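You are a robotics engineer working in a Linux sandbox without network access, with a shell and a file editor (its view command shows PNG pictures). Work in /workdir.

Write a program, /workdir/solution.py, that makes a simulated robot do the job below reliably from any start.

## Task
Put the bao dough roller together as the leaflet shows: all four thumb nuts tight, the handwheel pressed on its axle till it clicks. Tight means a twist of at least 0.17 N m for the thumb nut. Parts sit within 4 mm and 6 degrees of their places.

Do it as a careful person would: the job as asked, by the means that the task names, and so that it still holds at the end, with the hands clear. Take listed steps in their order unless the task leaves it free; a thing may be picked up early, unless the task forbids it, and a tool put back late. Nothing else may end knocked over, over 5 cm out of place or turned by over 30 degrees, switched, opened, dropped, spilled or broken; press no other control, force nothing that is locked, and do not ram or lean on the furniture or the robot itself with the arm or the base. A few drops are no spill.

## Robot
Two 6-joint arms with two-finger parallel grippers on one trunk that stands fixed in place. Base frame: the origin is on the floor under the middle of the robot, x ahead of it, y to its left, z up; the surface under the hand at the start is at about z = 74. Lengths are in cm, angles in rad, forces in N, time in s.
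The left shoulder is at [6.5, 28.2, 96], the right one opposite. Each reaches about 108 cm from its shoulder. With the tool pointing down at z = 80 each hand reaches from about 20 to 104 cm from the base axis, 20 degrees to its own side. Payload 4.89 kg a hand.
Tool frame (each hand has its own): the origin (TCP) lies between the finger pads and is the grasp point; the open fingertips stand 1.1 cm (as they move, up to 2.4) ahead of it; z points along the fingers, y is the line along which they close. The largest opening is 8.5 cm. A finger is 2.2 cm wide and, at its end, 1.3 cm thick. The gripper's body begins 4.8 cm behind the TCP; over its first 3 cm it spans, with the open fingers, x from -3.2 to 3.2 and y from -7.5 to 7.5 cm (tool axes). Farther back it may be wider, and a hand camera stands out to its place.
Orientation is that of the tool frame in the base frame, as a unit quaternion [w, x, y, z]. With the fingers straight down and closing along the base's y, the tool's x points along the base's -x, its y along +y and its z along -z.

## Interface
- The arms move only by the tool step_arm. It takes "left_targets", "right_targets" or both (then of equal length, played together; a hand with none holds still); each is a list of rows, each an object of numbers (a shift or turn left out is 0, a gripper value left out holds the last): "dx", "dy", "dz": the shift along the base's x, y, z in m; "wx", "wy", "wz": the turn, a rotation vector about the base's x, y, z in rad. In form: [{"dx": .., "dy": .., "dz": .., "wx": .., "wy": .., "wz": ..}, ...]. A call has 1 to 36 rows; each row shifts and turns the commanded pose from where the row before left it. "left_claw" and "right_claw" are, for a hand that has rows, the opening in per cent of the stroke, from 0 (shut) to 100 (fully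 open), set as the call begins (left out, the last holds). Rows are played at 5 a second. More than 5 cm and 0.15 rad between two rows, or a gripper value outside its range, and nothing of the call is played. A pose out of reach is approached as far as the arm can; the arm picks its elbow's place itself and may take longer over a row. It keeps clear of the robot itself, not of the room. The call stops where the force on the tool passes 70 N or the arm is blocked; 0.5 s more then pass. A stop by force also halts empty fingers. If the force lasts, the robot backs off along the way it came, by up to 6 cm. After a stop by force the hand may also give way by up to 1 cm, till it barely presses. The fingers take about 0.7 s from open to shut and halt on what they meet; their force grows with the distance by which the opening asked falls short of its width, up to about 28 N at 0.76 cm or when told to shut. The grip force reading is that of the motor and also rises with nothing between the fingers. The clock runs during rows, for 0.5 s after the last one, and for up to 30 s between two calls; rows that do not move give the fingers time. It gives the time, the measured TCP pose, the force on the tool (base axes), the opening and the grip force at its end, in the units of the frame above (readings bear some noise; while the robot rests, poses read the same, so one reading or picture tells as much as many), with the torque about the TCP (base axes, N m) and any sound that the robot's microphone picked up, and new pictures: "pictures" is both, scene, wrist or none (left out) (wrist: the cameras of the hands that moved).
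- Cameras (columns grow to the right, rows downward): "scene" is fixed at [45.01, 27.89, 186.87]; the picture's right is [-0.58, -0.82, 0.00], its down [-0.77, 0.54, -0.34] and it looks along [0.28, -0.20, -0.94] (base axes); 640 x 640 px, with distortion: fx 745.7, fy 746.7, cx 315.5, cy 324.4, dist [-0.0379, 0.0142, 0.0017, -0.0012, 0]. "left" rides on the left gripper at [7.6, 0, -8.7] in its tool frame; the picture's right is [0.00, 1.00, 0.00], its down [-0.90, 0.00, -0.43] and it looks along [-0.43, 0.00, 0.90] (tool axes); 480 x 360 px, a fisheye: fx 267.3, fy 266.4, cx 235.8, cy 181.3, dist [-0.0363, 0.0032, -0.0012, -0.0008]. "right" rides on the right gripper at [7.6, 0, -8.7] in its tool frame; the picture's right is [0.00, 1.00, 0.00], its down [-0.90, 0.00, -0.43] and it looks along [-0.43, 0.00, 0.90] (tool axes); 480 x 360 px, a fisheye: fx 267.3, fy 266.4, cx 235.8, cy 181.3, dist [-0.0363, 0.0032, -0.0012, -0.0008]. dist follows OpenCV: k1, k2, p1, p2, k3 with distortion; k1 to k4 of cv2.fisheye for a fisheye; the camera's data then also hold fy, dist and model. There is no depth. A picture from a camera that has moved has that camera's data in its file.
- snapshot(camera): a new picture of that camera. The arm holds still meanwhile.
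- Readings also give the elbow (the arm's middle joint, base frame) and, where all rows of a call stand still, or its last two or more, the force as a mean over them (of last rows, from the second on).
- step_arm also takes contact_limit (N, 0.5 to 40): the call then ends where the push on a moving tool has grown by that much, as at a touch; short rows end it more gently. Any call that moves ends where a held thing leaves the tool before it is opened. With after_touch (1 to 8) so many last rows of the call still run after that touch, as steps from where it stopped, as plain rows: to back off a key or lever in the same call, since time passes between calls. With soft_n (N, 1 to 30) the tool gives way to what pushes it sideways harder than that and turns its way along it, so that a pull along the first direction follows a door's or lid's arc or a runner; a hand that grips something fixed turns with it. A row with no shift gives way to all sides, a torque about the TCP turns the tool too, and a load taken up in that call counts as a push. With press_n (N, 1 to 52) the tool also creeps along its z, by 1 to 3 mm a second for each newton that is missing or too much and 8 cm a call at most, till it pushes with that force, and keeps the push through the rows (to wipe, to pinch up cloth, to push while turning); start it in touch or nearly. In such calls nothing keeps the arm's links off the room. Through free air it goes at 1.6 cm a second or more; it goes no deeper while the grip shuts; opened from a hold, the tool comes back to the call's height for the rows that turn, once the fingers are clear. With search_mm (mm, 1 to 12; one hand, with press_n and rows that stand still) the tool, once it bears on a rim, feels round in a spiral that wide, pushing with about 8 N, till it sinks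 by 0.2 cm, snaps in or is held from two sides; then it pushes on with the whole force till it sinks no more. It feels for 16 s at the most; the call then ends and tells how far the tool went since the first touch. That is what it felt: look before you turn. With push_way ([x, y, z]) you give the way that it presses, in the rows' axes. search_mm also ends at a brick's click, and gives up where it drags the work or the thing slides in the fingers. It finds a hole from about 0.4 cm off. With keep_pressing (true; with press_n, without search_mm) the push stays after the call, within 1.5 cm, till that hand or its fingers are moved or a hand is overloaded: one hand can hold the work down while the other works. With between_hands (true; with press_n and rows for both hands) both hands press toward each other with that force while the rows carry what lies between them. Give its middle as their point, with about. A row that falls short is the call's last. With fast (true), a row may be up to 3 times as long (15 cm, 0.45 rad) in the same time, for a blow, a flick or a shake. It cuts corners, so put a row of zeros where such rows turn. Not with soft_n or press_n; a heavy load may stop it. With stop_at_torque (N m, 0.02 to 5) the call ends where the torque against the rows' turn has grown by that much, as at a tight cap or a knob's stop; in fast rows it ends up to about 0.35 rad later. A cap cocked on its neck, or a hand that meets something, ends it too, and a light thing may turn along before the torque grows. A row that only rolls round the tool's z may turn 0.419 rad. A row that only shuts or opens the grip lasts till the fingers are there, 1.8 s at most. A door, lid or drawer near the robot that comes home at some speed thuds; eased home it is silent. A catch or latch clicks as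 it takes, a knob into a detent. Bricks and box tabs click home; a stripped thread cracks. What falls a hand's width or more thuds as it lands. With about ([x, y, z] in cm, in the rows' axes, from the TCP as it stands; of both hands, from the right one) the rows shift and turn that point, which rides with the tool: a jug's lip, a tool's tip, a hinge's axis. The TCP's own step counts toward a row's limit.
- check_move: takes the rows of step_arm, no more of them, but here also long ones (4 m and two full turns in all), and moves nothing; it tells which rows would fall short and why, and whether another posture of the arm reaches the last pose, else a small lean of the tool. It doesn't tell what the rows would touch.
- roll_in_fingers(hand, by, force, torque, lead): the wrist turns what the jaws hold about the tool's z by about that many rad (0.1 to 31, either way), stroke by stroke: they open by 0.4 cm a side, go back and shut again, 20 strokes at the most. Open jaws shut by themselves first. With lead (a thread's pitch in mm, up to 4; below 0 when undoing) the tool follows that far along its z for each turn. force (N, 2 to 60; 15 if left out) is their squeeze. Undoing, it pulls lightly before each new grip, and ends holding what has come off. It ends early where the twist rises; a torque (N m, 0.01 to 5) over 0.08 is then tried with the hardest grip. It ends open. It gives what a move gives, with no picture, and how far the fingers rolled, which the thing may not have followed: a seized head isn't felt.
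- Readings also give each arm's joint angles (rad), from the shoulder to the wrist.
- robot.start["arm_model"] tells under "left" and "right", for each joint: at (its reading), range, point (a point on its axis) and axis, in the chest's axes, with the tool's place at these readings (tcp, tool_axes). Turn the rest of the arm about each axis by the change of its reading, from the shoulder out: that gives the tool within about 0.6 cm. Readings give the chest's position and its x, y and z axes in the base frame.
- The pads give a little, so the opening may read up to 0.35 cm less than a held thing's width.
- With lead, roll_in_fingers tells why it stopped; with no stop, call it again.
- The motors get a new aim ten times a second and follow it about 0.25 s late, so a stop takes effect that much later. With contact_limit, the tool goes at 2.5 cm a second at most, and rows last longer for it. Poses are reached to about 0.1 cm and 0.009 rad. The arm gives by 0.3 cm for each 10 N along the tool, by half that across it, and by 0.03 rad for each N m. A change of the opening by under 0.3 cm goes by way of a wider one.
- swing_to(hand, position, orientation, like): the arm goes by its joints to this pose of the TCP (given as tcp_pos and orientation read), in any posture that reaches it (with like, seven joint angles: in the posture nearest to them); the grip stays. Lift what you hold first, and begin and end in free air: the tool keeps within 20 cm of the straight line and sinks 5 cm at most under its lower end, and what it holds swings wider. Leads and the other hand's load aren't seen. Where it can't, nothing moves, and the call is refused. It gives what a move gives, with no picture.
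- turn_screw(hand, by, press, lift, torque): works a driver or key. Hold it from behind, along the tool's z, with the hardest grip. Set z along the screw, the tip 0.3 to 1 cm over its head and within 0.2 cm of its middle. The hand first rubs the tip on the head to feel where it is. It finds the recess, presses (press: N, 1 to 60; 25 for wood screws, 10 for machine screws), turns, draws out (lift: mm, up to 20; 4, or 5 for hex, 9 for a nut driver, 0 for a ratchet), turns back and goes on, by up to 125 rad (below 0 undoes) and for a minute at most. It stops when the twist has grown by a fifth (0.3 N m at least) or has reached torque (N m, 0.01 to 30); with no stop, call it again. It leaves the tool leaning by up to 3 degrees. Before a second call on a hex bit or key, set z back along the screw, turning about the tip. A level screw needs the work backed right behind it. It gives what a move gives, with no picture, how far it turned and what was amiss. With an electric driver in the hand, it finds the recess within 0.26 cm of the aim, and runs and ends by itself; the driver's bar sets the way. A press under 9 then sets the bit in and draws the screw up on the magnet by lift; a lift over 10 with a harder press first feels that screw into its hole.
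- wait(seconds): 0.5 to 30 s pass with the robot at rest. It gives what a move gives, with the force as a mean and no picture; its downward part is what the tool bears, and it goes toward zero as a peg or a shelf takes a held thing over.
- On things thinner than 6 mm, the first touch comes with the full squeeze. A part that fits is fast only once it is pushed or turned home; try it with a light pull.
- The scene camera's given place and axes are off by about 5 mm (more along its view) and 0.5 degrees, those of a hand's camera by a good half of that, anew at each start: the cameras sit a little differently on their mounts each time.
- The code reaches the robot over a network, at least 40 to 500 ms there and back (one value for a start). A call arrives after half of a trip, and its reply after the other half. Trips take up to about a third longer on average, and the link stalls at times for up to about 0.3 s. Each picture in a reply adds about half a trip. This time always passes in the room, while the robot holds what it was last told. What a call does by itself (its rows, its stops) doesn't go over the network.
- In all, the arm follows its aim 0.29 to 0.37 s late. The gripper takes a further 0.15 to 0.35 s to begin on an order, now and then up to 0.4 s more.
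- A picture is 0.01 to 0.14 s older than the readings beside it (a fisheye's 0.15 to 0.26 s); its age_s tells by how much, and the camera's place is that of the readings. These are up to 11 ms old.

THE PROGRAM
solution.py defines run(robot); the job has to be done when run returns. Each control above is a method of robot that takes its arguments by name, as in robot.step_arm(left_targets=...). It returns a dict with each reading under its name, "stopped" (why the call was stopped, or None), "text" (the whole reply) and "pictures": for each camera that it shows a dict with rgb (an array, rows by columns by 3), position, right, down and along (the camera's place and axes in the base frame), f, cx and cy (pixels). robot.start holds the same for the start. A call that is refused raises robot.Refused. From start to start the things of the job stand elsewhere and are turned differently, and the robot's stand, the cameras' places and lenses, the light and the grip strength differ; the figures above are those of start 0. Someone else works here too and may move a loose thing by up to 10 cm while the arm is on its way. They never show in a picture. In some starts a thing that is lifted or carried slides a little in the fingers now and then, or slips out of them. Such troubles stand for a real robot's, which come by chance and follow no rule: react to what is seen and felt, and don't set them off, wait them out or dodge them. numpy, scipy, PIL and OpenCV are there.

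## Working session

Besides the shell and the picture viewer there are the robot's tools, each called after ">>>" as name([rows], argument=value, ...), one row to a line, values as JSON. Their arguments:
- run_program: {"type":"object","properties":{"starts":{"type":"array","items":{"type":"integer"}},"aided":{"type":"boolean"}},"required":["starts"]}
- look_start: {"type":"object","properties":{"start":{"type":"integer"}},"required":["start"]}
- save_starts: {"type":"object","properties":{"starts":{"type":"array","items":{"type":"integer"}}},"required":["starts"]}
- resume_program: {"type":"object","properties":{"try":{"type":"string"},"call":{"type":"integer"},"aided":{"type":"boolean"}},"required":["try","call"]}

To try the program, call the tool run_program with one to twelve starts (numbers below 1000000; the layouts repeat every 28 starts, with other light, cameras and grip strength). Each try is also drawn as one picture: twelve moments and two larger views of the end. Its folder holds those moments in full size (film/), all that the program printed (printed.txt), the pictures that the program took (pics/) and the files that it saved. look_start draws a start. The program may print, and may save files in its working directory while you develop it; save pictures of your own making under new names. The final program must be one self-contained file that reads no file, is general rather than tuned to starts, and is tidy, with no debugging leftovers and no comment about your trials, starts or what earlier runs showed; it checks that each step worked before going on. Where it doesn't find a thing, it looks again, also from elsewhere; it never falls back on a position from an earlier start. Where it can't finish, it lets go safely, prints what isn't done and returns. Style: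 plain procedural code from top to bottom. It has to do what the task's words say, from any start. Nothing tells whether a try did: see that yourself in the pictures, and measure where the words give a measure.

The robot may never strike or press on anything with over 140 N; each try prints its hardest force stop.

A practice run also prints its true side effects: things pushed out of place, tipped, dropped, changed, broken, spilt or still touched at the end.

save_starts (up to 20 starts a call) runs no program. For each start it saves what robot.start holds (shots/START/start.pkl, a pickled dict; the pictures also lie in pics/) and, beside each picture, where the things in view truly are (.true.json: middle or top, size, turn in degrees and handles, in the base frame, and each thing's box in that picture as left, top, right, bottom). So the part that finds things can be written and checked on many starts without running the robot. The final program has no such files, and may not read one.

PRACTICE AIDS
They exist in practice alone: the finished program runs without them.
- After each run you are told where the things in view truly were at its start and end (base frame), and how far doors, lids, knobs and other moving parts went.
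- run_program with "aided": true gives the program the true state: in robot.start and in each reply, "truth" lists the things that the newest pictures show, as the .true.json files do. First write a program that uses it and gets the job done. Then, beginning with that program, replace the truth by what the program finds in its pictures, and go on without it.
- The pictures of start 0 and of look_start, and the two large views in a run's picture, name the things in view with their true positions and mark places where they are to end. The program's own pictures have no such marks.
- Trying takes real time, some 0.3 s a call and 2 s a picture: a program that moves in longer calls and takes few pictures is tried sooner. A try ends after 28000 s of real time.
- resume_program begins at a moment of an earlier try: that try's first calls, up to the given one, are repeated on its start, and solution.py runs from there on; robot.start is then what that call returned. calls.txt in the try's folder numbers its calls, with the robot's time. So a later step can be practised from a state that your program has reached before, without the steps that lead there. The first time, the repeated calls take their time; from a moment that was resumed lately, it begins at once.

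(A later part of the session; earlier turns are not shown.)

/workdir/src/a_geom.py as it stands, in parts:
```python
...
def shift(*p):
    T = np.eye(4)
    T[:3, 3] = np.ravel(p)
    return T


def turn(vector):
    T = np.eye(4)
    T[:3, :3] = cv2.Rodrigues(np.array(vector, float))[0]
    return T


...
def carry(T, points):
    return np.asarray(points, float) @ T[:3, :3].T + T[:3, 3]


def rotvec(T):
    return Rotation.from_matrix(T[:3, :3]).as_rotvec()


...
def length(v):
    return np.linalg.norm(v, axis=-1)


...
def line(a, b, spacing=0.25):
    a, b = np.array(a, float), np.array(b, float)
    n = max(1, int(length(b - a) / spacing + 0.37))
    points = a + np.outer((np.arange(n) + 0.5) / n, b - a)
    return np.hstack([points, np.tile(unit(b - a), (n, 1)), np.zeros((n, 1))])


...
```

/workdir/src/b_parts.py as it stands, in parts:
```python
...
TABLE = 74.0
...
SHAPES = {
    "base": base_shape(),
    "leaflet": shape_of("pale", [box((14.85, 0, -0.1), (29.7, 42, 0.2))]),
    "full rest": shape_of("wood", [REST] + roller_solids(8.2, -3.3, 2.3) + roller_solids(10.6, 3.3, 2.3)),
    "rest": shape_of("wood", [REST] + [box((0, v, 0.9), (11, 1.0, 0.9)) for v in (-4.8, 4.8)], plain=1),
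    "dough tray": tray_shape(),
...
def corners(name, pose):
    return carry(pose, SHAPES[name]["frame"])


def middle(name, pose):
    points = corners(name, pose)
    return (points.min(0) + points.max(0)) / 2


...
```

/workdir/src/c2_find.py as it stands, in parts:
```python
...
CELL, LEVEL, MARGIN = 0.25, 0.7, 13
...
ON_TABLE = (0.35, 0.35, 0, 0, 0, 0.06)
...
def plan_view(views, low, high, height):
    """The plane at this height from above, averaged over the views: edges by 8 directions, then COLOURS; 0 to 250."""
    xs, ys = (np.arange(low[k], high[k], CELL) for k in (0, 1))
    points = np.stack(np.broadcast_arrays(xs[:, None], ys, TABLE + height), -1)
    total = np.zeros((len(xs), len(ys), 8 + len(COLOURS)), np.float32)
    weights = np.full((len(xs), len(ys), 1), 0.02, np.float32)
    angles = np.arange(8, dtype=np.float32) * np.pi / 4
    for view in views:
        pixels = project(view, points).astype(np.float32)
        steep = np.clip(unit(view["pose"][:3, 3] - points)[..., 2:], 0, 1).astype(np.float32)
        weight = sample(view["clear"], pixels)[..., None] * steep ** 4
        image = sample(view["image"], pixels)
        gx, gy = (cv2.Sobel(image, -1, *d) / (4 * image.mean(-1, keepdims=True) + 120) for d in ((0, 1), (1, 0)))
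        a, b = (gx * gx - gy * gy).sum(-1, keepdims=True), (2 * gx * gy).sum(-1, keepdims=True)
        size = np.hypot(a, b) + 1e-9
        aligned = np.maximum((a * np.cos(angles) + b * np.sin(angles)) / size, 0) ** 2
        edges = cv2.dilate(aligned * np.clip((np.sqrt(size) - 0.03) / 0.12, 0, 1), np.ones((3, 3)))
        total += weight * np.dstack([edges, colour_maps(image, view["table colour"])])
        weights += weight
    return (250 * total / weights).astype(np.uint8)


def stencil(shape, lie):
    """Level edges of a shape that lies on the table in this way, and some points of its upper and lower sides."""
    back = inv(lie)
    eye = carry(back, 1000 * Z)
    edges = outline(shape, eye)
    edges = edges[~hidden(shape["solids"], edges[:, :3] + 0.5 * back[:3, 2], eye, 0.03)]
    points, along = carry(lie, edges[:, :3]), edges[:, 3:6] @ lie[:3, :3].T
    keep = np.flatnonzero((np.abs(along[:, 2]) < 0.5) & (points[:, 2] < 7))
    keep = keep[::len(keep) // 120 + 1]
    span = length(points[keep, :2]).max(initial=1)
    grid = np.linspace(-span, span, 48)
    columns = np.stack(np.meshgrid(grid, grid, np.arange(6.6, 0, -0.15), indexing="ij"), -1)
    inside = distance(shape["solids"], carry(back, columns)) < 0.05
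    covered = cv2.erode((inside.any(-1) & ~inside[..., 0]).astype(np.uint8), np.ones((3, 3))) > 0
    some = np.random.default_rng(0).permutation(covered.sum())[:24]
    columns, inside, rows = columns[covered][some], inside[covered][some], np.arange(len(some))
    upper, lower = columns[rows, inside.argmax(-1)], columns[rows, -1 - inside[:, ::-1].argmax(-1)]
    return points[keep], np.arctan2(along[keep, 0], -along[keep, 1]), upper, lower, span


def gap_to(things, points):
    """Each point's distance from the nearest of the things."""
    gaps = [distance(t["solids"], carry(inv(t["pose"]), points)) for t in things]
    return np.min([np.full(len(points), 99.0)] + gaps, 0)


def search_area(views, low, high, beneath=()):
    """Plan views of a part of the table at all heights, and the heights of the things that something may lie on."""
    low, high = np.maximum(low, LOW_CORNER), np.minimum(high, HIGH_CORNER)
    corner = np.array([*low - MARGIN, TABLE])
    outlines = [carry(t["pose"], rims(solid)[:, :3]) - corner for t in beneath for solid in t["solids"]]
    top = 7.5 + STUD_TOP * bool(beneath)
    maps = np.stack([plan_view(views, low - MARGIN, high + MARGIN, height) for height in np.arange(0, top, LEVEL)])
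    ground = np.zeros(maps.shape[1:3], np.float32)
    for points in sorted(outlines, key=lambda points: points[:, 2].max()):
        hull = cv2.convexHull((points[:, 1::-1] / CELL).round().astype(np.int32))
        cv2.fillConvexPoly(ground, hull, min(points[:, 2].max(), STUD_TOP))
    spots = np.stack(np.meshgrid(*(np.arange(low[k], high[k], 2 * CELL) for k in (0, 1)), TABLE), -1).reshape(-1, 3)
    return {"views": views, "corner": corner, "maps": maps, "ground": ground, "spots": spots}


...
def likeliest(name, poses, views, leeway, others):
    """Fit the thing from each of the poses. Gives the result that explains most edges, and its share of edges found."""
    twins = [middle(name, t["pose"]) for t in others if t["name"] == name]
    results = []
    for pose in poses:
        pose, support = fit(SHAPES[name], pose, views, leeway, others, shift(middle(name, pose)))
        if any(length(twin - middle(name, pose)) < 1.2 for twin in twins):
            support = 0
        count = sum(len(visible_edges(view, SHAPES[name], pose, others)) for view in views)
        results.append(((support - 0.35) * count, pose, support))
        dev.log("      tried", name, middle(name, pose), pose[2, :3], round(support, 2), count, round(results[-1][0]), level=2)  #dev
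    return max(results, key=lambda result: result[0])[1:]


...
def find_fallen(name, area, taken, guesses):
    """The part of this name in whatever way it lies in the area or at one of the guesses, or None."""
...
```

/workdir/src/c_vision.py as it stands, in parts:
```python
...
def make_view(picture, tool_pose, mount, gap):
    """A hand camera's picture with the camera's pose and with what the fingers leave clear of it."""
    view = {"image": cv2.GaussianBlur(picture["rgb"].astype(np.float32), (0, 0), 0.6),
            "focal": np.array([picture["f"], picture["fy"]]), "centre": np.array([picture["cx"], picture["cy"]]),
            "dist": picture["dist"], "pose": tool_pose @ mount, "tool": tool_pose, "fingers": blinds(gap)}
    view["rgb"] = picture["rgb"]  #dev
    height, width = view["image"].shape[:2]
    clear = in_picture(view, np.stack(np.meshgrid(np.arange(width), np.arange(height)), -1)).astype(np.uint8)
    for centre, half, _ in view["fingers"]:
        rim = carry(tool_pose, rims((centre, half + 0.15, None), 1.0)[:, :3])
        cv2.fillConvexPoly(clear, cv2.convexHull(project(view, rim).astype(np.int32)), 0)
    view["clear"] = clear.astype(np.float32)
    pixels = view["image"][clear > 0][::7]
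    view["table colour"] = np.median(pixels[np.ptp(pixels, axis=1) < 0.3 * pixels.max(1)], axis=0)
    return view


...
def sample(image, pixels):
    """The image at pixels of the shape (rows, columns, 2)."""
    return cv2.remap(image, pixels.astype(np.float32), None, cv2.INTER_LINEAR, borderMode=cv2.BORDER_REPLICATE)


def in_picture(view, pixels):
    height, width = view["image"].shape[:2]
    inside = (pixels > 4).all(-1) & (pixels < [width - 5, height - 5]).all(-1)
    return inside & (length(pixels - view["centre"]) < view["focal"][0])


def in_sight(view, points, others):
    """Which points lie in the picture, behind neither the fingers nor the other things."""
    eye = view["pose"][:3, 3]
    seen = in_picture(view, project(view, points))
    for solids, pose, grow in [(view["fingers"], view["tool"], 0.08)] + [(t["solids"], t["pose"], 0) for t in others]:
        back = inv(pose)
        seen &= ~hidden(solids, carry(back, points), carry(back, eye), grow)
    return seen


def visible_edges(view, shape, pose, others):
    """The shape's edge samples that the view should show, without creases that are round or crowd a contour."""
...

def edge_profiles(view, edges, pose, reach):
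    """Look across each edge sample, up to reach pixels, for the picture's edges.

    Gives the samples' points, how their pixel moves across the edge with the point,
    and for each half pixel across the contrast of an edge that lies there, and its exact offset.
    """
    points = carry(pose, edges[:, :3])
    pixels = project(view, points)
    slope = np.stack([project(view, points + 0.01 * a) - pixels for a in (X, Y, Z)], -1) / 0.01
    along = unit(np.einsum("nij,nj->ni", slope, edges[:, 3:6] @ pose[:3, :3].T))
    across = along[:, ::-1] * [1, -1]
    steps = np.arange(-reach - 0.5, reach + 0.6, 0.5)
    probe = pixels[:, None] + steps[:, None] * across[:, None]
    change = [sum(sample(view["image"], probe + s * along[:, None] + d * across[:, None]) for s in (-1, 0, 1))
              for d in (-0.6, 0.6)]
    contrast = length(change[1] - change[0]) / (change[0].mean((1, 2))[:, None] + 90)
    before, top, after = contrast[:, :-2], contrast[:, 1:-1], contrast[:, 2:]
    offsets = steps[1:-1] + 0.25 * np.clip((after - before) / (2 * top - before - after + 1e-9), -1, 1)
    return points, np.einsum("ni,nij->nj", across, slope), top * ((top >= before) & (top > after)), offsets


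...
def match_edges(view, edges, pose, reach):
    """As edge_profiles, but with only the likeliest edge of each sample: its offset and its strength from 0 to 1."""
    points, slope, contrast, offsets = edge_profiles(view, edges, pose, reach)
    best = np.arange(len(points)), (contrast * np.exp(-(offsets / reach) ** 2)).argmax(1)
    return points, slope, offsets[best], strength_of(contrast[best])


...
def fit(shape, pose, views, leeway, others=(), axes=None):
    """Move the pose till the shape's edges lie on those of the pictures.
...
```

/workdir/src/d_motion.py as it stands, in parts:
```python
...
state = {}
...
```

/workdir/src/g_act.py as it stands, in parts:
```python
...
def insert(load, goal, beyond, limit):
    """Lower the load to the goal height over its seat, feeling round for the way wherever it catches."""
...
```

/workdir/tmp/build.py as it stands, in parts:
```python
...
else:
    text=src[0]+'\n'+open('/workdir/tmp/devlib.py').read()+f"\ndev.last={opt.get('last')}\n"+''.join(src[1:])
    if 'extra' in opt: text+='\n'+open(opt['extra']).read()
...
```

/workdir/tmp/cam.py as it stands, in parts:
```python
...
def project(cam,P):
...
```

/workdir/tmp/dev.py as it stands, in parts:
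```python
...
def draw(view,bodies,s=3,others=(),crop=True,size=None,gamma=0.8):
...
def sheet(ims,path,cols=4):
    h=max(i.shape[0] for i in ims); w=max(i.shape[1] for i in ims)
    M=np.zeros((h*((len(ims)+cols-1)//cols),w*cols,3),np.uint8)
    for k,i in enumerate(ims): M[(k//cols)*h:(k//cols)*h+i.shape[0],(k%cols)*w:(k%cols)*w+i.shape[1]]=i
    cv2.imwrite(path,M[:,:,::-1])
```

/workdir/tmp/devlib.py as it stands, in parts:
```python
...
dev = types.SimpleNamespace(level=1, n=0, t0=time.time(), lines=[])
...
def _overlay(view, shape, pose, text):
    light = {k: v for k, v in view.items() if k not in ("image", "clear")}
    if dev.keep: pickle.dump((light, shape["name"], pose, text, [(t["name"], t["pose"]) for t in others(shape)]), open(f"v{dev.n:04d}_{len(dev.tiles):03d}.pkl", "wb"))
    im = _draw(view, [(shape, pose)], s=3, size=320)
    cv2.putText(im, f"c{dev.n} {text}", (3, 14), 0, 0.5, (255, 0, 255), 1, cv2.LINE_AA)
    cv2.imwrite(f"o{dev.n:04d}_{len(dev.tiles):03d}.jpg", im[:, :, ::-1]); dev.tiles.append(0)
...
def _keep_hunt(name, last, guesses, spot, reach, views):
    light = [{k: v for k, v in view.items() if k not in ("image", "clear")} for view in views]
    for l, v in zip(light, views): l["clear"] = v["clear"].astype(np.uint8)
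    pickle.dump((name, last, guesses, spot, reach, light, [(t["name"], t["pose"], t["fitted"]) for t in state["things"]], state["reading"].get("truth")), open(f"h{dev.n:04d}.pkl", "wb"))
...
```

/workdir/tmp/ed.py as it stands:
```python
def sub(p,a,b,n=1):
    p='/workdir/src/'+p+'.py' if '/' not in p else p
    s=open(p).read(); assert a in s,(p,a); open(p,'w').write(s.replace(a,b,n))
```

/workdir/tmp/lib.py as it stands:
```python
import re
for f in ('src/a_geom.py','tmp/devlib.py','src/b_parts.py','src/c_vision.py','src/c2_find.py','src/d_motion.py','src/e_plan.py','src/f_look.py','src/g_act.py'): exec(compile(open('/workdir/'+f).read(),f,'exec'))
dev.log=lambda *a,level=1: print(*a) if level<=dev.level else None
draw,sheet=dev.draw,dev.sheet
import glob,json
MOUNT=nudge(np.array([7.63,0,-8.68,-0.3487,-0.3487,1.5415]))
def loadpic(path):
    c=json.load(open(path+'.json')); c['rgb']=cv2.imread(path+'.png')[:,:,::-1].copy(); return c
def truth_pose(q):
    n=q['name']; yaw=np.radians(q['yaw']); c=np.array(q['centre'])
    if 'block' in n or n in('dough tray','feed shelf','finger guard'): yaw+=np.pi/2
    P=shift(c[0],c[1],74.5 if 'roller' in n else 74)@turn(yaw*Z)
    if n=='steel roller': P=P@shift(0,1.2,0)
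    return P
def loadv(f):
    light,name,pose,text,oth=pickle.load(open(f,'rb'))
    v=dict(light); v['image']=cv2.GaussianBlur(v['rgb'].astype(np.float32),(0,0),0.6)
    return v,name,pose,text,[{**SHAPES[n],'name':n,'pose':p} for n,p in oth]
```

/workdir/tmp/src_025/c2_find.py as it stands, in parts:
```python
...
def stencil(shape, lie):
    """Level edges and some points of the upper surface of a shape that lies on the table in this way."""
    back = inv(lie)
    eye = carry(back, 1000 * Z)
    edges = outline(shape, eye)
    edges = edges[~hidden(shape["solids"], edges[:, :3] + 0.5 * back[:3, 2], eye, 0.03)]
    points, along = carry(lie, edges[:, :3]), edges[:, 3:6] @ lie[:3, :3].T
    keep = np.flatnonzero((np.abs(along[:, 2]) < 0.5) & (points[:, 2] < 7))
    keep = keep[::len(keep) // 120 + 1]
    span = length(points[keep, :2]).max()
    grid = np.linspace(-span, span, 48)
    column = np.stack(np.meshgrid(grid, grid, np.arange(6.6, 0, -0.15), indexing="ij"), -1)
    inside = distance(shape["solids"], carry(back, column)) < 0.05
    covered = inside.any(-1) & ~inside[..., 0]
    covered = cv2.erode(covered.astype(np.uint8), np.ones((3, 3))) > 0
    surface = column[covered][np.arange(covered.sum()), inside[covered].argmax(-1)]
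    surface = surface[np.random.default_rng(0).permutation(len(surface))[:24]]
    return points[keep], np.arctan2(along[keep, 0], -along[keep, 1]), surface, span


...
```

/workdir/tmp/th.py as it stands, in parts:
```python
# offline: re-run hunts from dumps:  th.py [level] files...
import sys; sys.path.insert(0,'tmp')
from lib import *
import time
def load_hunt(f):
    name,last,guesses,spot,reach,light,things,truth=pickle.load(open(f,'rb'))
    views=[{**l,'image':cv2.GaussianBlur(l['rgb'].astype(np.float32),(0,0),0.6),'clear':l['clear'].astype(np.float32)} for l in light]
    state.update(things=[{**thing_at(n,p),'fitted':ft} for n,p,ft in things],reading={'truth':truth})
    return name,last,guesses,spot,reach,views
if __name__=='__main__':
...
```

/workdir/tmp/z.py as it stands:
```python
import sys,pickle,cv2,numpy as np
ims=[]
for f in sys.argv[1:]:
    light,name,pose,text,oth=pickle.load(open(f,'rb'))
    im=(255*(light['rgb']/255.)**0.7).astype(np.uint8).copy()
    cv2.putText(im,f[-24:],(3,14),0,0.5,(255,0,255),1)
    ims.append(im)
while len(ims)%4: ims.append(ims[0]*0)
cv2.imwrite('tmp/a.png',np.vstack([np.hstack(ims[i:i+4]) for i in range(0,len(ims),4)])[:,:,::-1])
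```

```bash
cd /workdir; ls runs/028_start12/h*; python3 tmp/th.py 2 runs/028_start12/h0084.pkl | sort -k1,1 -k13,13nr | cut -c1-120 | awk '{print $NF, $0}' | sort -nr | head -12; cat > tmp/hv.py <<'E'
import sys; sys.path.insert(0,'tmp')
from th import *
ims=[]
for f in sys.argv[1:]:
    *_,views=load_hunt(f)
    ims+=[draw(v,[],s=1,crop=False) for v in views[-3:]]
sheet(ims,'tmp/b.png',3)
E
python3 tmp/hv.py runs/028_start12/h0081.pkl runs/028_start2/h0060.pkl runs/028_start8/h0069.pkl; ls runs/028_start8/h*
```

```text
runs/028_start12/h0081.pkl
runs/028_start12/h0084.pkl
runs/028_start12/h0180.pkl
runs/028_start12/h0183.pkl
runs/028_start12/h0208.pkl
runs/028_start12/h0211.pkl
runs/028_start12/h0247.pkl
runs/028_start12/h0250.pkl
runs/028_start12/h0281.pkl
runs/028_start12/h0284.pkl
runs/028_start12/h0319.pkl
runs/028_start12/h0322.pkl
runs/028_start12/h0354.pkl
runs/028_start12/h0357.pkl
295       tried dough tray [82.654  1.961 74.794] [-0.066  0.002  0.998] 0.76 720 295
295       tried dough tray [82.654  1.961 74.793] [ 0.066 -0.002  0.998] 0.76 720 295
293       tried dough tray [82.655  1.962 74.793] [ 0.067 -0.002  0.998] 0.76 720 293
230       tried dough tray [82.081  2.119 75.822] [-0.024 -0.041  0.999] 0.59 960 230
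209       tried dough tray [82.66   2.599 75.012] [-0.064  0.001 -0.998] 0.79 480 209
209       tried dough tray [82.146  2.11  75.545] [-0.096  0.001  0.995] 0.61 811 209
208       tried dough tray [82.66   2.599 75.012] [ 0.064 -0.    -0.998] 0.78 480 208
159       tried dough tray [82.177  1.997 76.738] [-0.329  0.018 -0.944] 0.55 813 159
148       tried dough tray [82.081  1.861 76.023] [ 0.005 -0.027 -1.   ] 0.54 773 148
128       tried dough tray [82.763  1.821 76.786] [-0.476  0.016  0.879] 0.48 952 128
123       tried dough tray [81.933  1.801 76.831] [-0.031  0.167  0.985] 0.48 960 123
42       tried dough tray [81.691  2.676 78.531] [-0.342  0.543  0.767] 0.39 1106 42
runs/028_start8/h0069.pkl
runs/028_start8/h0082.pkl
runs/028_start8/h0085.pkl
runs/028_start8/h0099.pkl
runs/028_start8/h0102.pkl
runs/028_start8/h0125.pkl
runs/028_start8/h0129.pkl
runs/028_start8/h0143.pkl
runs/028_start8/h0146.pkl
runs/028_start8/h0167.pkl
runs/028_start8/h0170.pkl
runs/028_start8/h0194.pkl
runs/028_start8/h0197.pkl
runs/028_start8/h0221.pkl
runs/028_start8/h0234.pkl
runs/028_start8/h0237.pkl
runs/028_start8/h0251.pkl
runs/028_start8/h0254.pkl
runs/028_start8/h0267.pkl
runs/028_start8/h0270.pkl
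```

View /workdir/tmp/b.png

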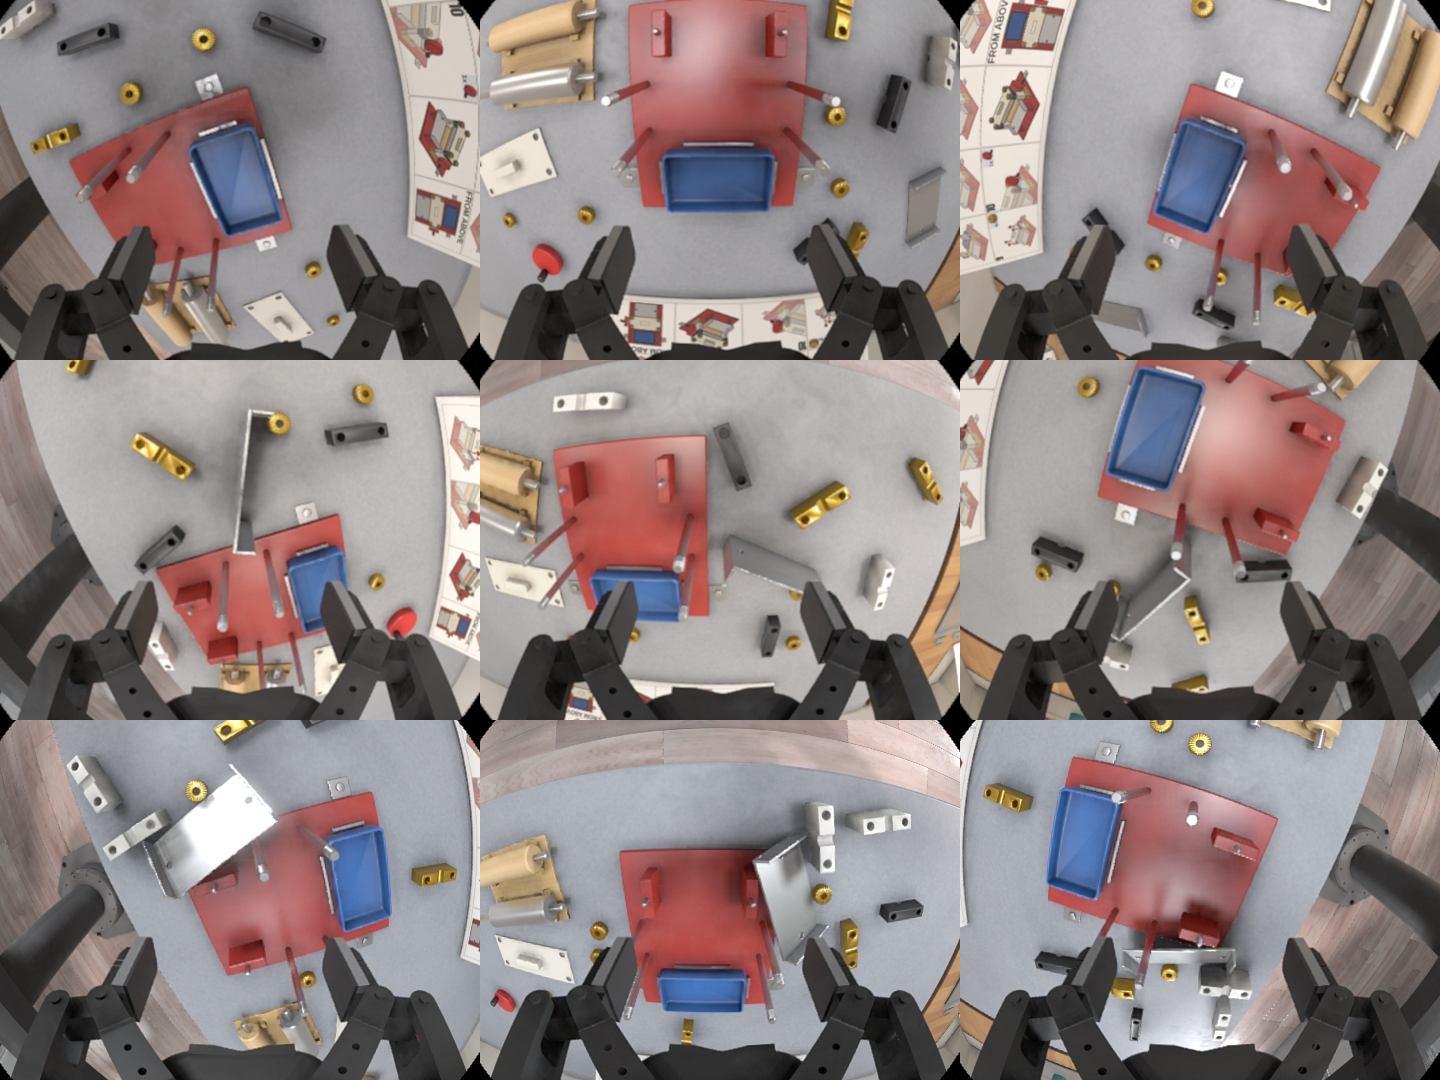

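```bash
cd /workdir/tmp; python3 - <<'E'
from ed import sub
sub('c_vision','''    view["clear"] = clear.astype(np.float32)
''','''    view["clear"], view["unexplained"] = clear, np.ones_like(clear)
''')
sub('c_vision','''    seen = in_picture(view, project(view, points))
''','''    pixels = project(view, points)
    seen = in_picture(view, pixels)
    seen[seen] = view["unexplained"][tuple(pixels[seen].round().astype(int).T[::-1])] > 0
''')
sub('c_vision','''def edge_profiles(''','''def without(things, view):
    """The view with the edges of these things, and all that is printed on the leaflet, ruled out."""
    unexplained = np.ones_like(view["clear"])
    for thing in things:
        edges = visible_edges(view, thing, thing["pose"], ())
        ends = [project(view, carry(thing["pose"], edges[:, :3] + s * edges[:, 3:6])) for s in (-0.15, 0.15)]
        cv2.polylines(unexplained, list(np.stack(ends, 1).round().astype(np.int32)), False, 0, 3)
        if thing["name"] == "leaflet":
            rim = project(view, corners("leaflet", thing["pose"]))
            cv2.fillConvexPoly(unexplained, cv2.convexHull(rim.astype(np.int32)), 0)
    return {**view, "unexplained": unexplained}


def edge_profiles(''')
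sub('c2_find','''weight = sample(view["clear"], pixels)[..., None] * steep ** 4''','''weight = sample(view["clear"] * view["unexplained"], pixels)[..., None] * steep ** 4''')
sub('c2_find','def stencil(shape, lie):','def stencil(shape, lie, top):')
sub('c2_find','(points[:, 2] < 7))','(points[:, 2] < top))')
sub('c2_find','np.arange(6.6, 0, -0.15)','np.arange(top, 0, -0.15)')
sub('c2_find','''    covered = cv2.erode((inside.any(-1) & ~inside[..., 0]).astype(np.uint8), np.ones((3, 3))) > 0
    some = np.random.default_rng(0).permutation(covered.sum())[:24]
''','''    covered = inside.any(-1) & ~inside[..., 0]
    inner = cv2.erode(covered.astype(np.uint8), np.ones((3, 3)))[covered]
    some = np.argsort(np.random.default_rng(0).random(len(inner)) - inner)[:24]
''')
sub('c2_find','stencil(shape, lie)\n    maps, n = area["maps"], len(upper)','stencil(shape, lie, min(12.4, LEVEL * len(area["maps"]) - 1))\n    maps, n = area["maps"], len(upper)')
sub('c2_find','''    twins = [middle(name, t["pose"]) for t in others if t["name"] == name]
''','')
sub('c2_find','''        if any(length(twin - middle(name, pose)) < 1.2 for twin in twins):
            support = 0
''','''        points = corners(name, pose) + 0.25 * Z
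        if points[:, 2].min() < TABLE - 0.2 or np.mean(gap_to(others, points) == 0) > 0.1:
            support = 0
''')
sub('c2_find','''    corner = np.array([*low - MARGIN, TABLE])
''','''    views, corner = [without(beneath, view) for view in views], np.array([*low - MARGIN, TABLE])
''')
sub('/workdir/tmp/th.py',"'clear':l['clear'].astype(np.float32)","'unexplained':np.ones_like(l['clear'])")
sub('/workdir/tmp/lib.py',"(0,0),0.6)\n","(0,0),0.6); v['unexplained']=np.ones((360,480),np.uint8)\n")
sub('/workdir/tmp/devlib.py','k not in ("image", "clear")}\n    if','k not in ("image", "clear", "unexplained")}\n    if')
sub('/workdir/tmp/devlib.py','k not in ("image", "clear")} for','k not in ("image", "clear", "unexplained")} for')
E
cd ..; python3 tmp/th.py 1 runs/028_start12/h0081.pkl runs/028_start12/h0084.pkl runs/028_start2/h0060.pkl runs/028_start8/h0069.pkl
```

```text
    fallen dough tray [82.079  2.025 75.849] up [0.022 0.008 1.   ] 0.69 err [-0.02  0.02 -0.09] tilt 0
runs/028_start12/h0081.pkl 3 views (array([82.079,  2.025, 75.849]), array([0.022, 0.008, 1.   ])) 14s
    fallen dough tray [82.021  1.952 75.927] up [-0.042 -0.005  0.999] 0.72 err [-0.09 -0.05 -0.02] tilt 0
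runs/028_start12/h0084.pkl 6 views (array([82.021,  1.952, 75.927]), array([-0.042, -0.005,  0.999])) 11s
    fallen feed shelf [77.839 18.241 77.725] up [-1.    -0.006  0.021] 0.55 err [ 0.04 -0.06  0.12] tilt 90
runs/028_start2/h0060.pkl 3 views (array([77.839, 18.241, 77.725]), array([-1.   , -0.006,  0.021])) 28s
    fallen feed shelf [67.925 17.096 77.145] up [0.687 0.013 0.727] 0.68 err [-0.07  0.1   0.04] tilt 41
runs/028_start8/h0069.pkl 3 views (array([67.925, 17.096, 77.145]), array([0.687, 0.013, 0.727])) 31s
```

```bash
cd /workdir; cat > tmp/th2.py <<'E'
import sys; sys.path.insert(0,'tmp')
from th import *
cv2.setNumThreads(1)
out=[]; dev.log=lambda *a,level=1: out.append(a) if level==1 else None
for f in sys.argv[1:]:
    name,last,guesses,spot,reach,views=load_hunt(f); t=time.time()
    if reach<10: continue
    area=search_area(views,spot[:2]-reach,spot[:2]+reach,state['things'])
    out.clear(); th=find_fallen(name,area,state['things'],guesses)
    print(f[9:-4],name,*(out[-1][4:] if out else ['-']),f'{time.time()-t:.0f}s',flush=True)
E
export OMP_NUM_THREADS=1 OPENBLAS_NUM_THREADS=1
(python3 tmp/th2.py runs/028_start{4,6}/h*.pkl runs/028_start11/h*.pkl > tmp/o1.txt 2>&1 &  python3 tmp/th2.py runs/028_start10/h*.pkl runs/028_start2/h00*.pkl runs/028_start8/h00*.pkl runs/028_start12/h02*.pkl > tmp/o2.txt 2>&1; wait); cat tmp/o1.txt tmp/o2.txt | sed 's/  */ /g'
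```

```text
start4/h0041 dough tray [0.019 0.005 1. ] 0.73 err [ 0.13 0.11 -0.33] tilt 0 18s
start4/h0141 wooden roller [-0.175 -0.01 0.985] 0.62 err [-0.04 0.04 0.14] tilt 90 5s
start4/h0219 white block [0.705 0.003 0.709] 0.34 err [-8.53 -7.87 3.11] tilt 0 10s
start4/h0235 white block [-0.006 1. -0.006] 0.68 err [ 0. -0. 0.07] tilt 90 7s
start4/h0254 white block [-0.002 0.009 1. ] 0.74 err [-0.02 0. 0.05] tilt 0 9s
start4/h0300 steel roller [0.019 0.089 0.996] 0.72 err [0. 0.02 0.07] tilt 95 7s
start4/h0319 steel roller [0.144 0.003 0.99 ] 0.61 err [-0.07 -0.05 0.2 ] tilt 90 7s
start4/h0354 steel roller [ 0.005 -0.002 1. ] 0.71 err [-0.01 0.03 0.1 ] tilt 90 6s
start4/h0385 black block [-0.012 -1. 0.003] 0.69 err [-0.01 0.03 0.07] tilt 90 12s
start4/h0404 black block [ 0.012 -0.003 1. ] 0.85 err [0. 0.01 0.06] tilt 0 13s
start4/h0501 thumb nut [-0.016 0.002 1. ] 0.75 err [0.05 0.01 0.09] tilt 0 7s
start4/h0520 thumb nut [0.034 0.015 0.999] 0.71 err [-0.07 0.04 0.03] tilt 0 7s
start4/h0576 thumb nut [-0.005 -0.019 1. ] 0.75 err [ 0.07 -0.03 0.01] tilt 0 5s
start6/h0057 dough tray [-0.017 -0.002 1. ] 0.69 err [-0.01 0.03 -0.14] tilt 0 16s
start6/h0105 feed shelf [-0.073 0.18 0.981] 0.71 err [ 0.02 -0.02 0.03] tilt 12 25s
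start6/h0124 feed shelf [ 0.009 -0.004 1. ] 0.72 err [-0.04 0. -0.06] tilt 0 28s
start6/h0183 brass block [-0.874 0.267 0.405] 0.5 err [-1. -0.7 2.84] tilt 90 17s
start6/h0202 brass block [-0.005 1. 0.002] 0.72 err [ 0.06 -0.01 0.06] tilt 90 14s
start6/h0221 brass block [0.004 0.009 1. ] 0.78 err [0.04 0.04 0.1 ] tilt 0 14s
start6/h0268 brass block [ 0.006 -0.006 1. ] 0.78 err [-0.02 -0.03 0.12] tilt 0 17s
start6/h0316 wooden roller [0.02 0.319 0.948] 0 err [43.71 8.13 75.79] tilt 90 6s
start11/h0117 wooden roller [0.021 0.001 1. ] 0.58 err [0.06 0.06 0.09] tilt 90 6s
start10/h0041 dough tray [ 0.018 -0.003 1. ] 0.82 err [ 0.08 0.12 -0.3 ] tilt 0 18s
start10/h0074 dough tray [0.018 0.03 0.999] 0.85 err [ 0.04 -0.03 -0.07] tilt 0 15s
start10/h0138 brass block [-0.032 0.414 -0.909] 0.35 err [-12.89 12.41 4.47] tilt 90 9s
start10/h0151 brass block [0.001 1. 0.01 ] 0.75 err [ 0.02 -0.03 0.01] tilt 90 9s
start10/h0171 brass block [-0.002 0.002 1. ] 0.77 err [0.04 0.05 0.07] tilt 0 9s
start10/h0371 thumb nut [ 0.019 -0.888 -0.459] 0.61 err [0.34 0.04 0.12] tilt 90 5s
start10/h0391 thumb nut [-0.043 0.262 0.964] 0.78 err [ 0.13 -0.19 0.11] tilt 0 3s
start10/h0491 thumb nut [-0.003 -0.1 0.995] 0.75 err [ 0.11 -0.07 -0.11] tilt 170 4s
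start10/h0511 thumb nut [-0.866 -0.499 -0.017] 0.61 err [0.02 0.06 0.14] tilt 90 5s
start10/h0535 thumb nut [-0. 1. 0.004] 0.67 err [ 0.1 -0.07 0.04] tilt 90 5s
start10/h0559 thumb nut [ 0.009 -0.957 -0.289] 0.59 err [ 0.11 -0.19 0.28] tilt 90 6s
start10/h0578 thumb nut [ 0.006 -0.012 1. ] 0.74 err [-0.02 0.02 0.04] tilt 0 7s
start2/h0060 feed shelf [-1. -0.006 0.021] 0.55 err [ 0.04 -0.06 0.12] tilt 90 29s
start2/h0086 feed shelf [-0.969 -0.014 0.246] 0.98 err [ 25.36 -20.63 0.23] tilt 90 13s
start8/h0069 feed shelf [0.687 0.013 0.727] 0.68 err [-0.07 0.1 0.04] tilt 41 25s
start8/h0082 feed shelf [-0.968 0.008 0.252] 0.98 err [ 35.12 -13.29 0.85] tilt 41 16s
start8/h0099 feed shelf [-0.971 0.019 0.239] 0.99 err [35.2 -9.72 1.1 ] tilt 41 26s
start12/h0208 dough tray [-0.408 -0.002 0.913] 0.75 err [-0.04 -0.07 0.14] tilt 24 21s
start12/h0247 dough tray [-0.106 -0.009 -0.994] 0.67 err [ 0.11 -0.1 0.08] tilt 0 20s
start12/h0281 dough tray [-0.014 0.025 1. ] 0.77 err [0.03 0.11 0.01] tilt 0 21s
```

```bash
cd /workdir; export OMP_NUM_THREADS=1 OPENBLAS_NUM_THREADS=1; python3 tmp/th.py 2 runs/028_start6/h0183.pkl | cut -c1-120 | awk '{print $NF, $0}' | sort -nr | head -5; python3 tmp/th.py 2 runs/028_start8/h0082.pkl | cut -c1-120 | awk '{print $NF, $0}' | sort -nr | head -3;  python3 tmp/th.py 1 runs/028_start6/h0183.pkl runs/028_start6/h0186.pkl runs/028_start8/h0082.pkl runs/028_start12/h0250.pkl runs/028_start10/h0494.pkl runs/028_start10/h0514.pkl
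```

```text
90     fallen brass block [76.004 10.304 77.643] up [-0.874  0.267  0.405] 0.5 err [-1.   -0.7   2.84] tilt 90
55       tried brass block [76.004 10.304 77.643] [-0.874  0.267  0.405] 0.5 373 55
53       tried brass block [75.999 10.313 77.628] [ 0.874 -0.27   0.405] 0.49 372 53
51       tried brass block [76.013 10.294 77.656] [ 0.875  0.263 -0.406] 0.5 354 51
50       tried brass block [76.011 10.301 77.643] [-0.875 -0.265 -0.406] 0.49 354 50
264       tried feed shelf [103.12    3.71   77.946] [-0.968  0.008  0.252] 0.98 417 264
264       tried feed shelf [103.12    3.71   77.946] [ 0.968 -0.008  0.252] 0.98 417 264
224       tried feed shelf [103.13    3.72   77.891] [-0.968  0.006  0.251] 0.86 437 224
    fallen brass block [76.004 10.304 77.643] up [-0.874  0.267  0.405] 0.5 err [-1.   -0.7   2.84] tilt 90
runs/028_start6/h0183.pkl 3 views None 15s
    fallen brass block [77.048 11.148 75.401] up [-0.002 -0.748 -0.664] 0 err [0.05 0.15 0.6 ] tilt 90
runs/028_start6/h0186.pkl 6 views None 6s
    fallen feed shelf [103.12    3.71   77.946] up [-0.968  0.008  0.252] 0.98 err [ 35.12 -13.29   0.85] tilt 41
runs/028_start8/h0082.pkl 3 views (array([103.12 ,   3.71 ,  77.946]), array([-0.968,  0.008,  0.252])) 10s
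    fallen dough tray [73.018 40.081 75.142] up [ 0.004 -0.01   1.   ] 0.63 err [ 0.02 -0.02  0.  ] tilt 0
runs/028_start12/h0250.pkl 6 views (array([73.018, 40.086, 75.135]), array([ 0., -0.,  1.])) 7s
    fallen thumb nut [ 83.588 -14.833  74.961] up [ 0.151 -0.15  -0.977] 0.75 err [0.08 0.03 0.05] tilt 170
runs/028_start10/h0494.pkl 6 views (array([ 83.588, -14.833,  74.961]), array([ 0.151, -0.15 , -0.977])) 6s
    fallen thumb nut [ 82.901 -37.933  75.128] up [-0.87  -0.493 -0.022] 0.63 err [-0.01  0.05  0.13] tilt 90
runs/028_start10/h0514.pkl 6 views (array([ 82.901, -37.933,  75.128]), array([-0.87 , -0.493, -0.022])) 6s
```

View /workdir/tmp/a.png

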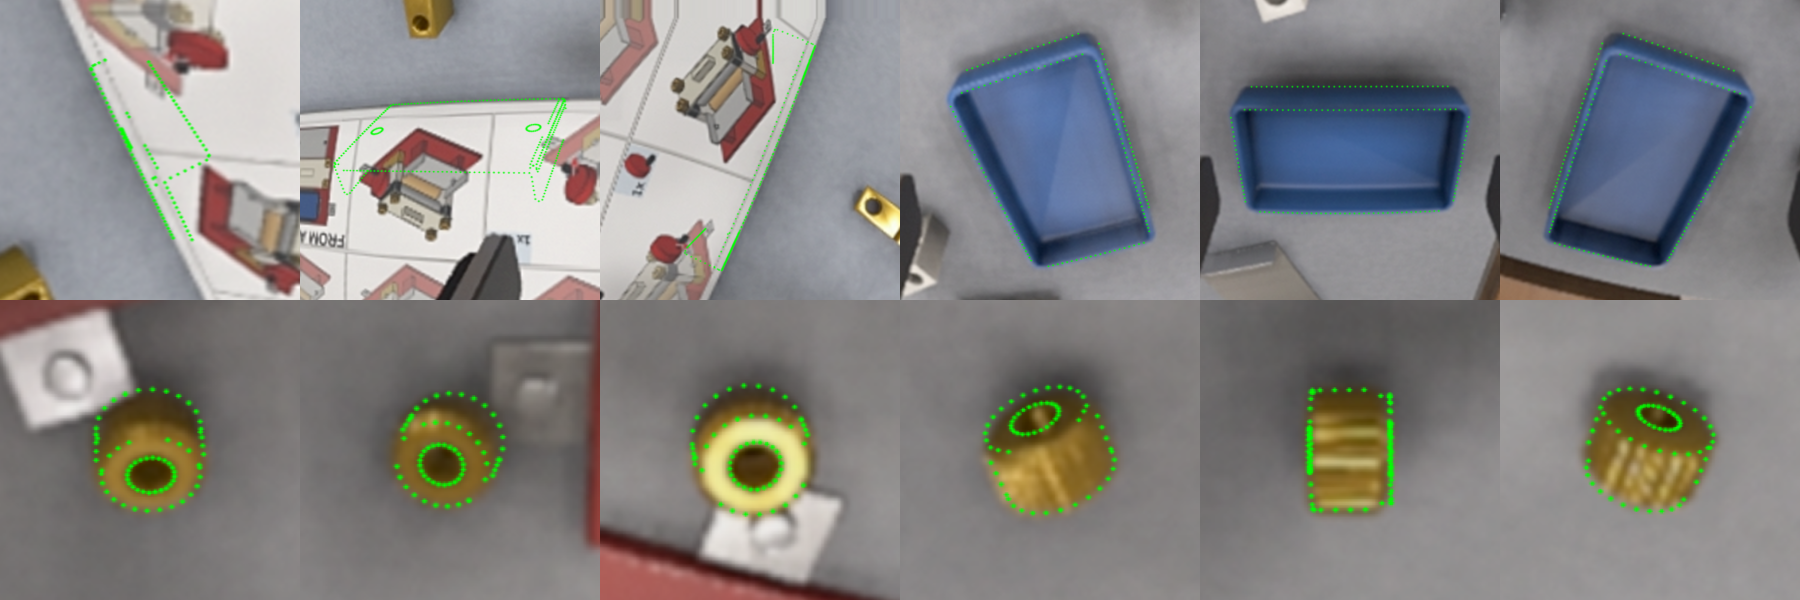

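```bash
cd /workdir; cat > tmp/t14.py <<'E'
import sys; sys.path.insert(0,'tmp')
from th import *
name,last,guesses,spot,reach,views=load_hunt('runs/028_start6/h0186.pkl')
p=guesses[0]; pts=corners(name,p)+0.25*Z
for t in state['things']:
    g=gap_to([t],pts)
    if g.min()<1: print(t['name'],t['pose'][:3,3],np.degrees(rotvec(t['pose'])),np.mean(g==0))
print([q for q in state['reading']['truth'] if 'block' in q['name']and abs(q['centre'][1]-11)<6])
sheet([draw(v,[(SHAPES[name],p)]+[(t,t['pose']) for t in state['things'] if 'block' in t['name'] and length(t['pose'][:3,3]-p[:3,3])<7],size=450) for v in views[-3:]],'tmp/a.png',3)
E
python3 tmp/t14.py | cut -c1-900; grep -A8 "DROPPED brass" runs/028_start6/log.txt | head -9 | cut -c1-160
```

```text
white block [73.568 13.437 74.   ] [-0.    -0.    71.282] 0.14285714285714285
black block [80.709  8.688 74.   ] [-0.     0.    17.391] 0.11904761904761904
[{'name': 'brass block', 'centre': [77.0, 11.0, 74.8], 'size': [1.6, 6.6, 2.6], 'yaw': -92.0, 'tilt': 90, 'foot_top_z': [74.0, 75.6]}, {'name': 'white block', 'centre': [73.4, 13.4, 76.0], 'size': [1.6, 6.6, 4.0], 'yaw': -21.0, 'tilt': 0, 'foot_top_z': [74.0, 78.0]}, {'name': 'black block', 'centre': [81.1, 8.5, 75.2], 'size': [1.6, 6.6, 2.4], 'yaw': 124.0, 'tilt': 0, 'foot_top_z': [74.0, 76.4]}]
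[  708.9 c168] DROPPED brass block at [75.367  5.147 87.65 ] 7 9
[  708.9 c168] TROUBLE test drop
[  760.0 c183]     fallen brass block [77.001 10.972 74.868] up [-0.001  1.     0.024] 0.63 err [ 0.   -0.03  0.07] tilt 90
[  799.4 c186]     fallen brass block [76.997 10.954 74.875] up [-0.     1.     0.024] 0.67 err [-0.   -0.05  0.08] tilt 90
[  799.4 c186] STEP brass block [77.484 12.159 74.844]
[  799.4 c186]   plan righting left tilt 0 width 2.6 gap 4.4 drop 0 seat [73.    39.073 75.316] up [-0.214  0.797  0.565] cost 6.95
[  827.6 c188]     sight brass block [77.485 12.202 74.844] off 0.043 support 0.89 err [ 0.01 -0.01  0.08] tilt 90
[  831.6 c189]     sight brass block [77.49  12.202 74.844] off 0.004 support 0.9 err [ 0.01 -0.    0.08] tilt 90
[  836.0 c192]     gap 2.61 39.9 [0.2, 0.1, 0.3]
```

View /workdir/tmp/a.png

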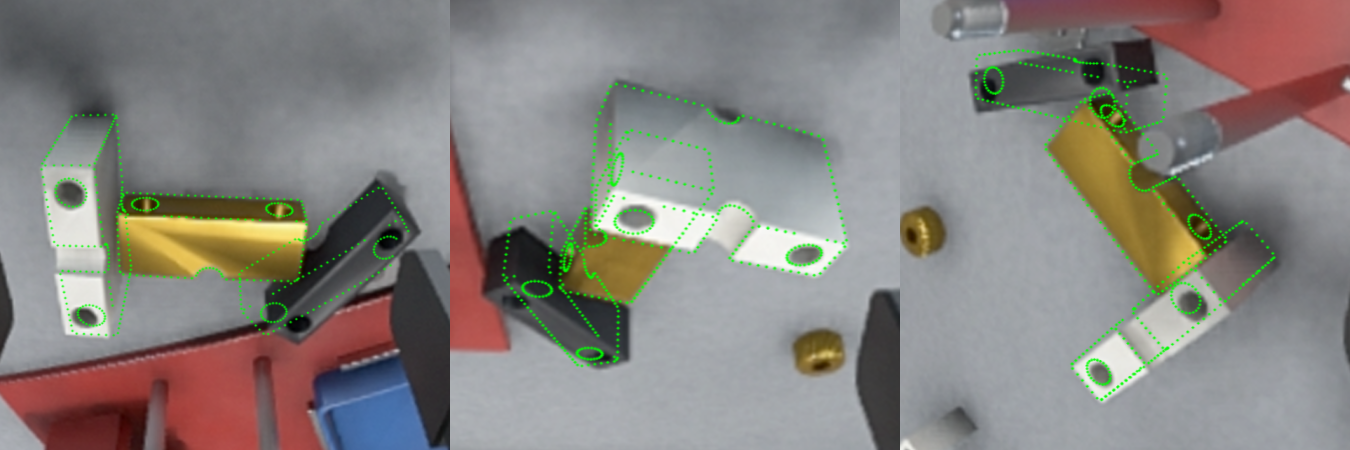

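```bash
cd /workdir; cat > tmp/t15.py <<'E'
import sys; sys.path.insert(0,'tmp')
from th import *
for f in ('runs/028_start12/h0250.pkl','runs/028_start4/h0044.pkl','runs/028_start6/h0060.pkl'):
    name,last,guesses,spot,reach,views=load_hunt(f)
    p=guesses[0]; p=shift(*p[:2,3],74)@turn(np.arctan2(p[1,0],p[0,0])*Z); p=fit(SHAPES[name],p,views,ON_TABLE)[0]
    print(f)
    for z in (0.2,0.3,0.4,0.5):
        row=[]
        for inset in np.arange(0.2,0.75,0.05):
            e=np.vstack([l for s in (-1,1) for l in (line((s*(3.3-inset),-4.7,z),(s*(3.3-inset),4.7,z)),line((-2.5,s*(5.5-inset),z),(2.5,s*(5.5-inset),z)))])
            sh={'solids':SHAPES[name]['solids'][1:],'edges':e}; sc=[]
            for v in views:
                ee=visible_edges(v,sh,p,())
                if len(ee): _,_,o,s=match_edges(v,ee,p,2); sc+=list(s*np.exp(-o**2))
            row.append(np.mean(sc) if sc else 0)
        print(' ',z,np.round(row,2))
E
python3 tmp/t15.py
```

```text
runs/028_start12/h0250.pkl
  0.2 [0.5  0.33 0.4  0.58 0.63 0.55 0.39 0.31 0.3  0.35 0.33]
  0.3 [0.94 0.4  0.41 0.54 0.62 0.59 0.44 0.32 0.33 0.38 0.35]
  0.4 [0.   0.   0.44 0.58 0.65 0.61 0.47 0.36 0.33 0.4  0.38]
  0.5 [0.   0.   0.32 0.56 0.68 0.69 0.56 0.41 0.37 0.38 0.4 ]
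runs/028_start4/h0044.pkl
  0.2 [0.47 0.47 0.54 0.5  0.39 0.31 0.29 0.24 0.22 0.2  0.25]
  0.3 [0.48 0.43 0.53 0.55 0.5  0.42 0.37 0.28 0.23 0.23 0.24]
  0.4 [0.   0.   0.48 0.52 0.56 0.54 0.49 0.36 0.29 0.29 0.22]
  0.5 [0.   0.   0.38 0.45 0.53 0.59 0.59 0.49 0.37 0.32 0.21]
runs/028_start6/h0060.pkl
  0.2 [0.64 0.52 0.5  0.5  0.44 0.37 0.37 0.42 0.41 0.32 0.21]
  0.3 [0.74 0.54 0.56 0.55 0.49 0.4  0.38 0.44 0.46 0.36 0.24]
  0.4 [0.   0.   0.53 0.61 0.55 0.45 0.43 0.46 0.49 0.4  0.28]
  0.5 [0.   0.   0.37 0.53 0.57 0.54 0.52 0.53 0.52 0.43 0.3 ]
```

```bash
cd /workdir; sed -n '/2029.0 c514\]   plan/,/c545/p' runs/028_start10/log.txt | cut -c1-170 | head -14; cd runs/028_start10; F=$(ls v051[5-9]* v052* v054[0-5]* v056[4-9]* | sed 's#^#runs/028_start10/#'); cd ../..; echo $F; python3 tmp/z.py $F
```

```text
[ 2029.0 c514]   plan righting right tilt 0 width 2.2 gap 4.0 drop 0 seat [ 82.89  -38.004  74.124] up [-0.113 -0.065  0.991] cost 2.3
[ 2046.0 c516]     sight thumb nut [ 82.936 -37.367  75.147] off 0.129 support 0.56 err [ 0.05 -0.07  0.13] tilt 90
[ 2049.8 c517]     sight thumb nut [ 82.846 -37.321  75.147] off 0.101 support 0.53 err [-0.05 -0.02  0.13] tilt 90
[ 2053.7 c520]     gap 0.0 30.8 [0.0, 0.4, 0.4]
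[ 2055.2 c521] TROUBLE the fingers missed the thumb nut
[ 2106.5 c535]     fallen thumb nut [ 83.281 -36.504  74.968] up [ 0.003  1.    -0.021] 0.7 err [ 0.1  -0.   -0.03] tilt 90
[ 2130.3 c538]     fallen thumb nut [ 83.314 -36.575  75.076] up [0.002 1.    0.017] 0.64 err [ 0.1  -0.07  0.07] tilt 90
[ 2130.3 c538] STEP thumb nut [ 83.995 -36.548  75.062]
[ 2130.3 c538]   plan righting right tilt 0 width 2.2 gap 4.0 drop 0 seat [ 82.996 -37.89   74.124] up [0.    0.131 0.991] cost 2.26
[ 2148.3 c540]     sight thumb nut [ 83.899 -36.551  75.062] off 0.097 support 0.53 err [-0.   -0.08  0.07] tilt 90
[ 2152.1 c541]     sight thumb nut [ 83.907 -36.548  75.062] off 0.009 support 0.45 err [ 0.01 -0.08  0.07] tilt 90
[ 2156.1 c544]     gap 0.0 30.5 [0.3, -0.2, 0.0]
[ 2157.7 c545] TROUBLE the fingers missed the thumb nut
runs/028_start10/v0516_093.pkl runs/028_start10/v0517_094.pkl runs/028_start10/v0540_096.pkl runs/028_start10/v0541_097.pkl runs/028_start10/v0564_099.pkl runs/028_start10/v0565_100.pklls: cannot access 'v052*': No such file or directory
```

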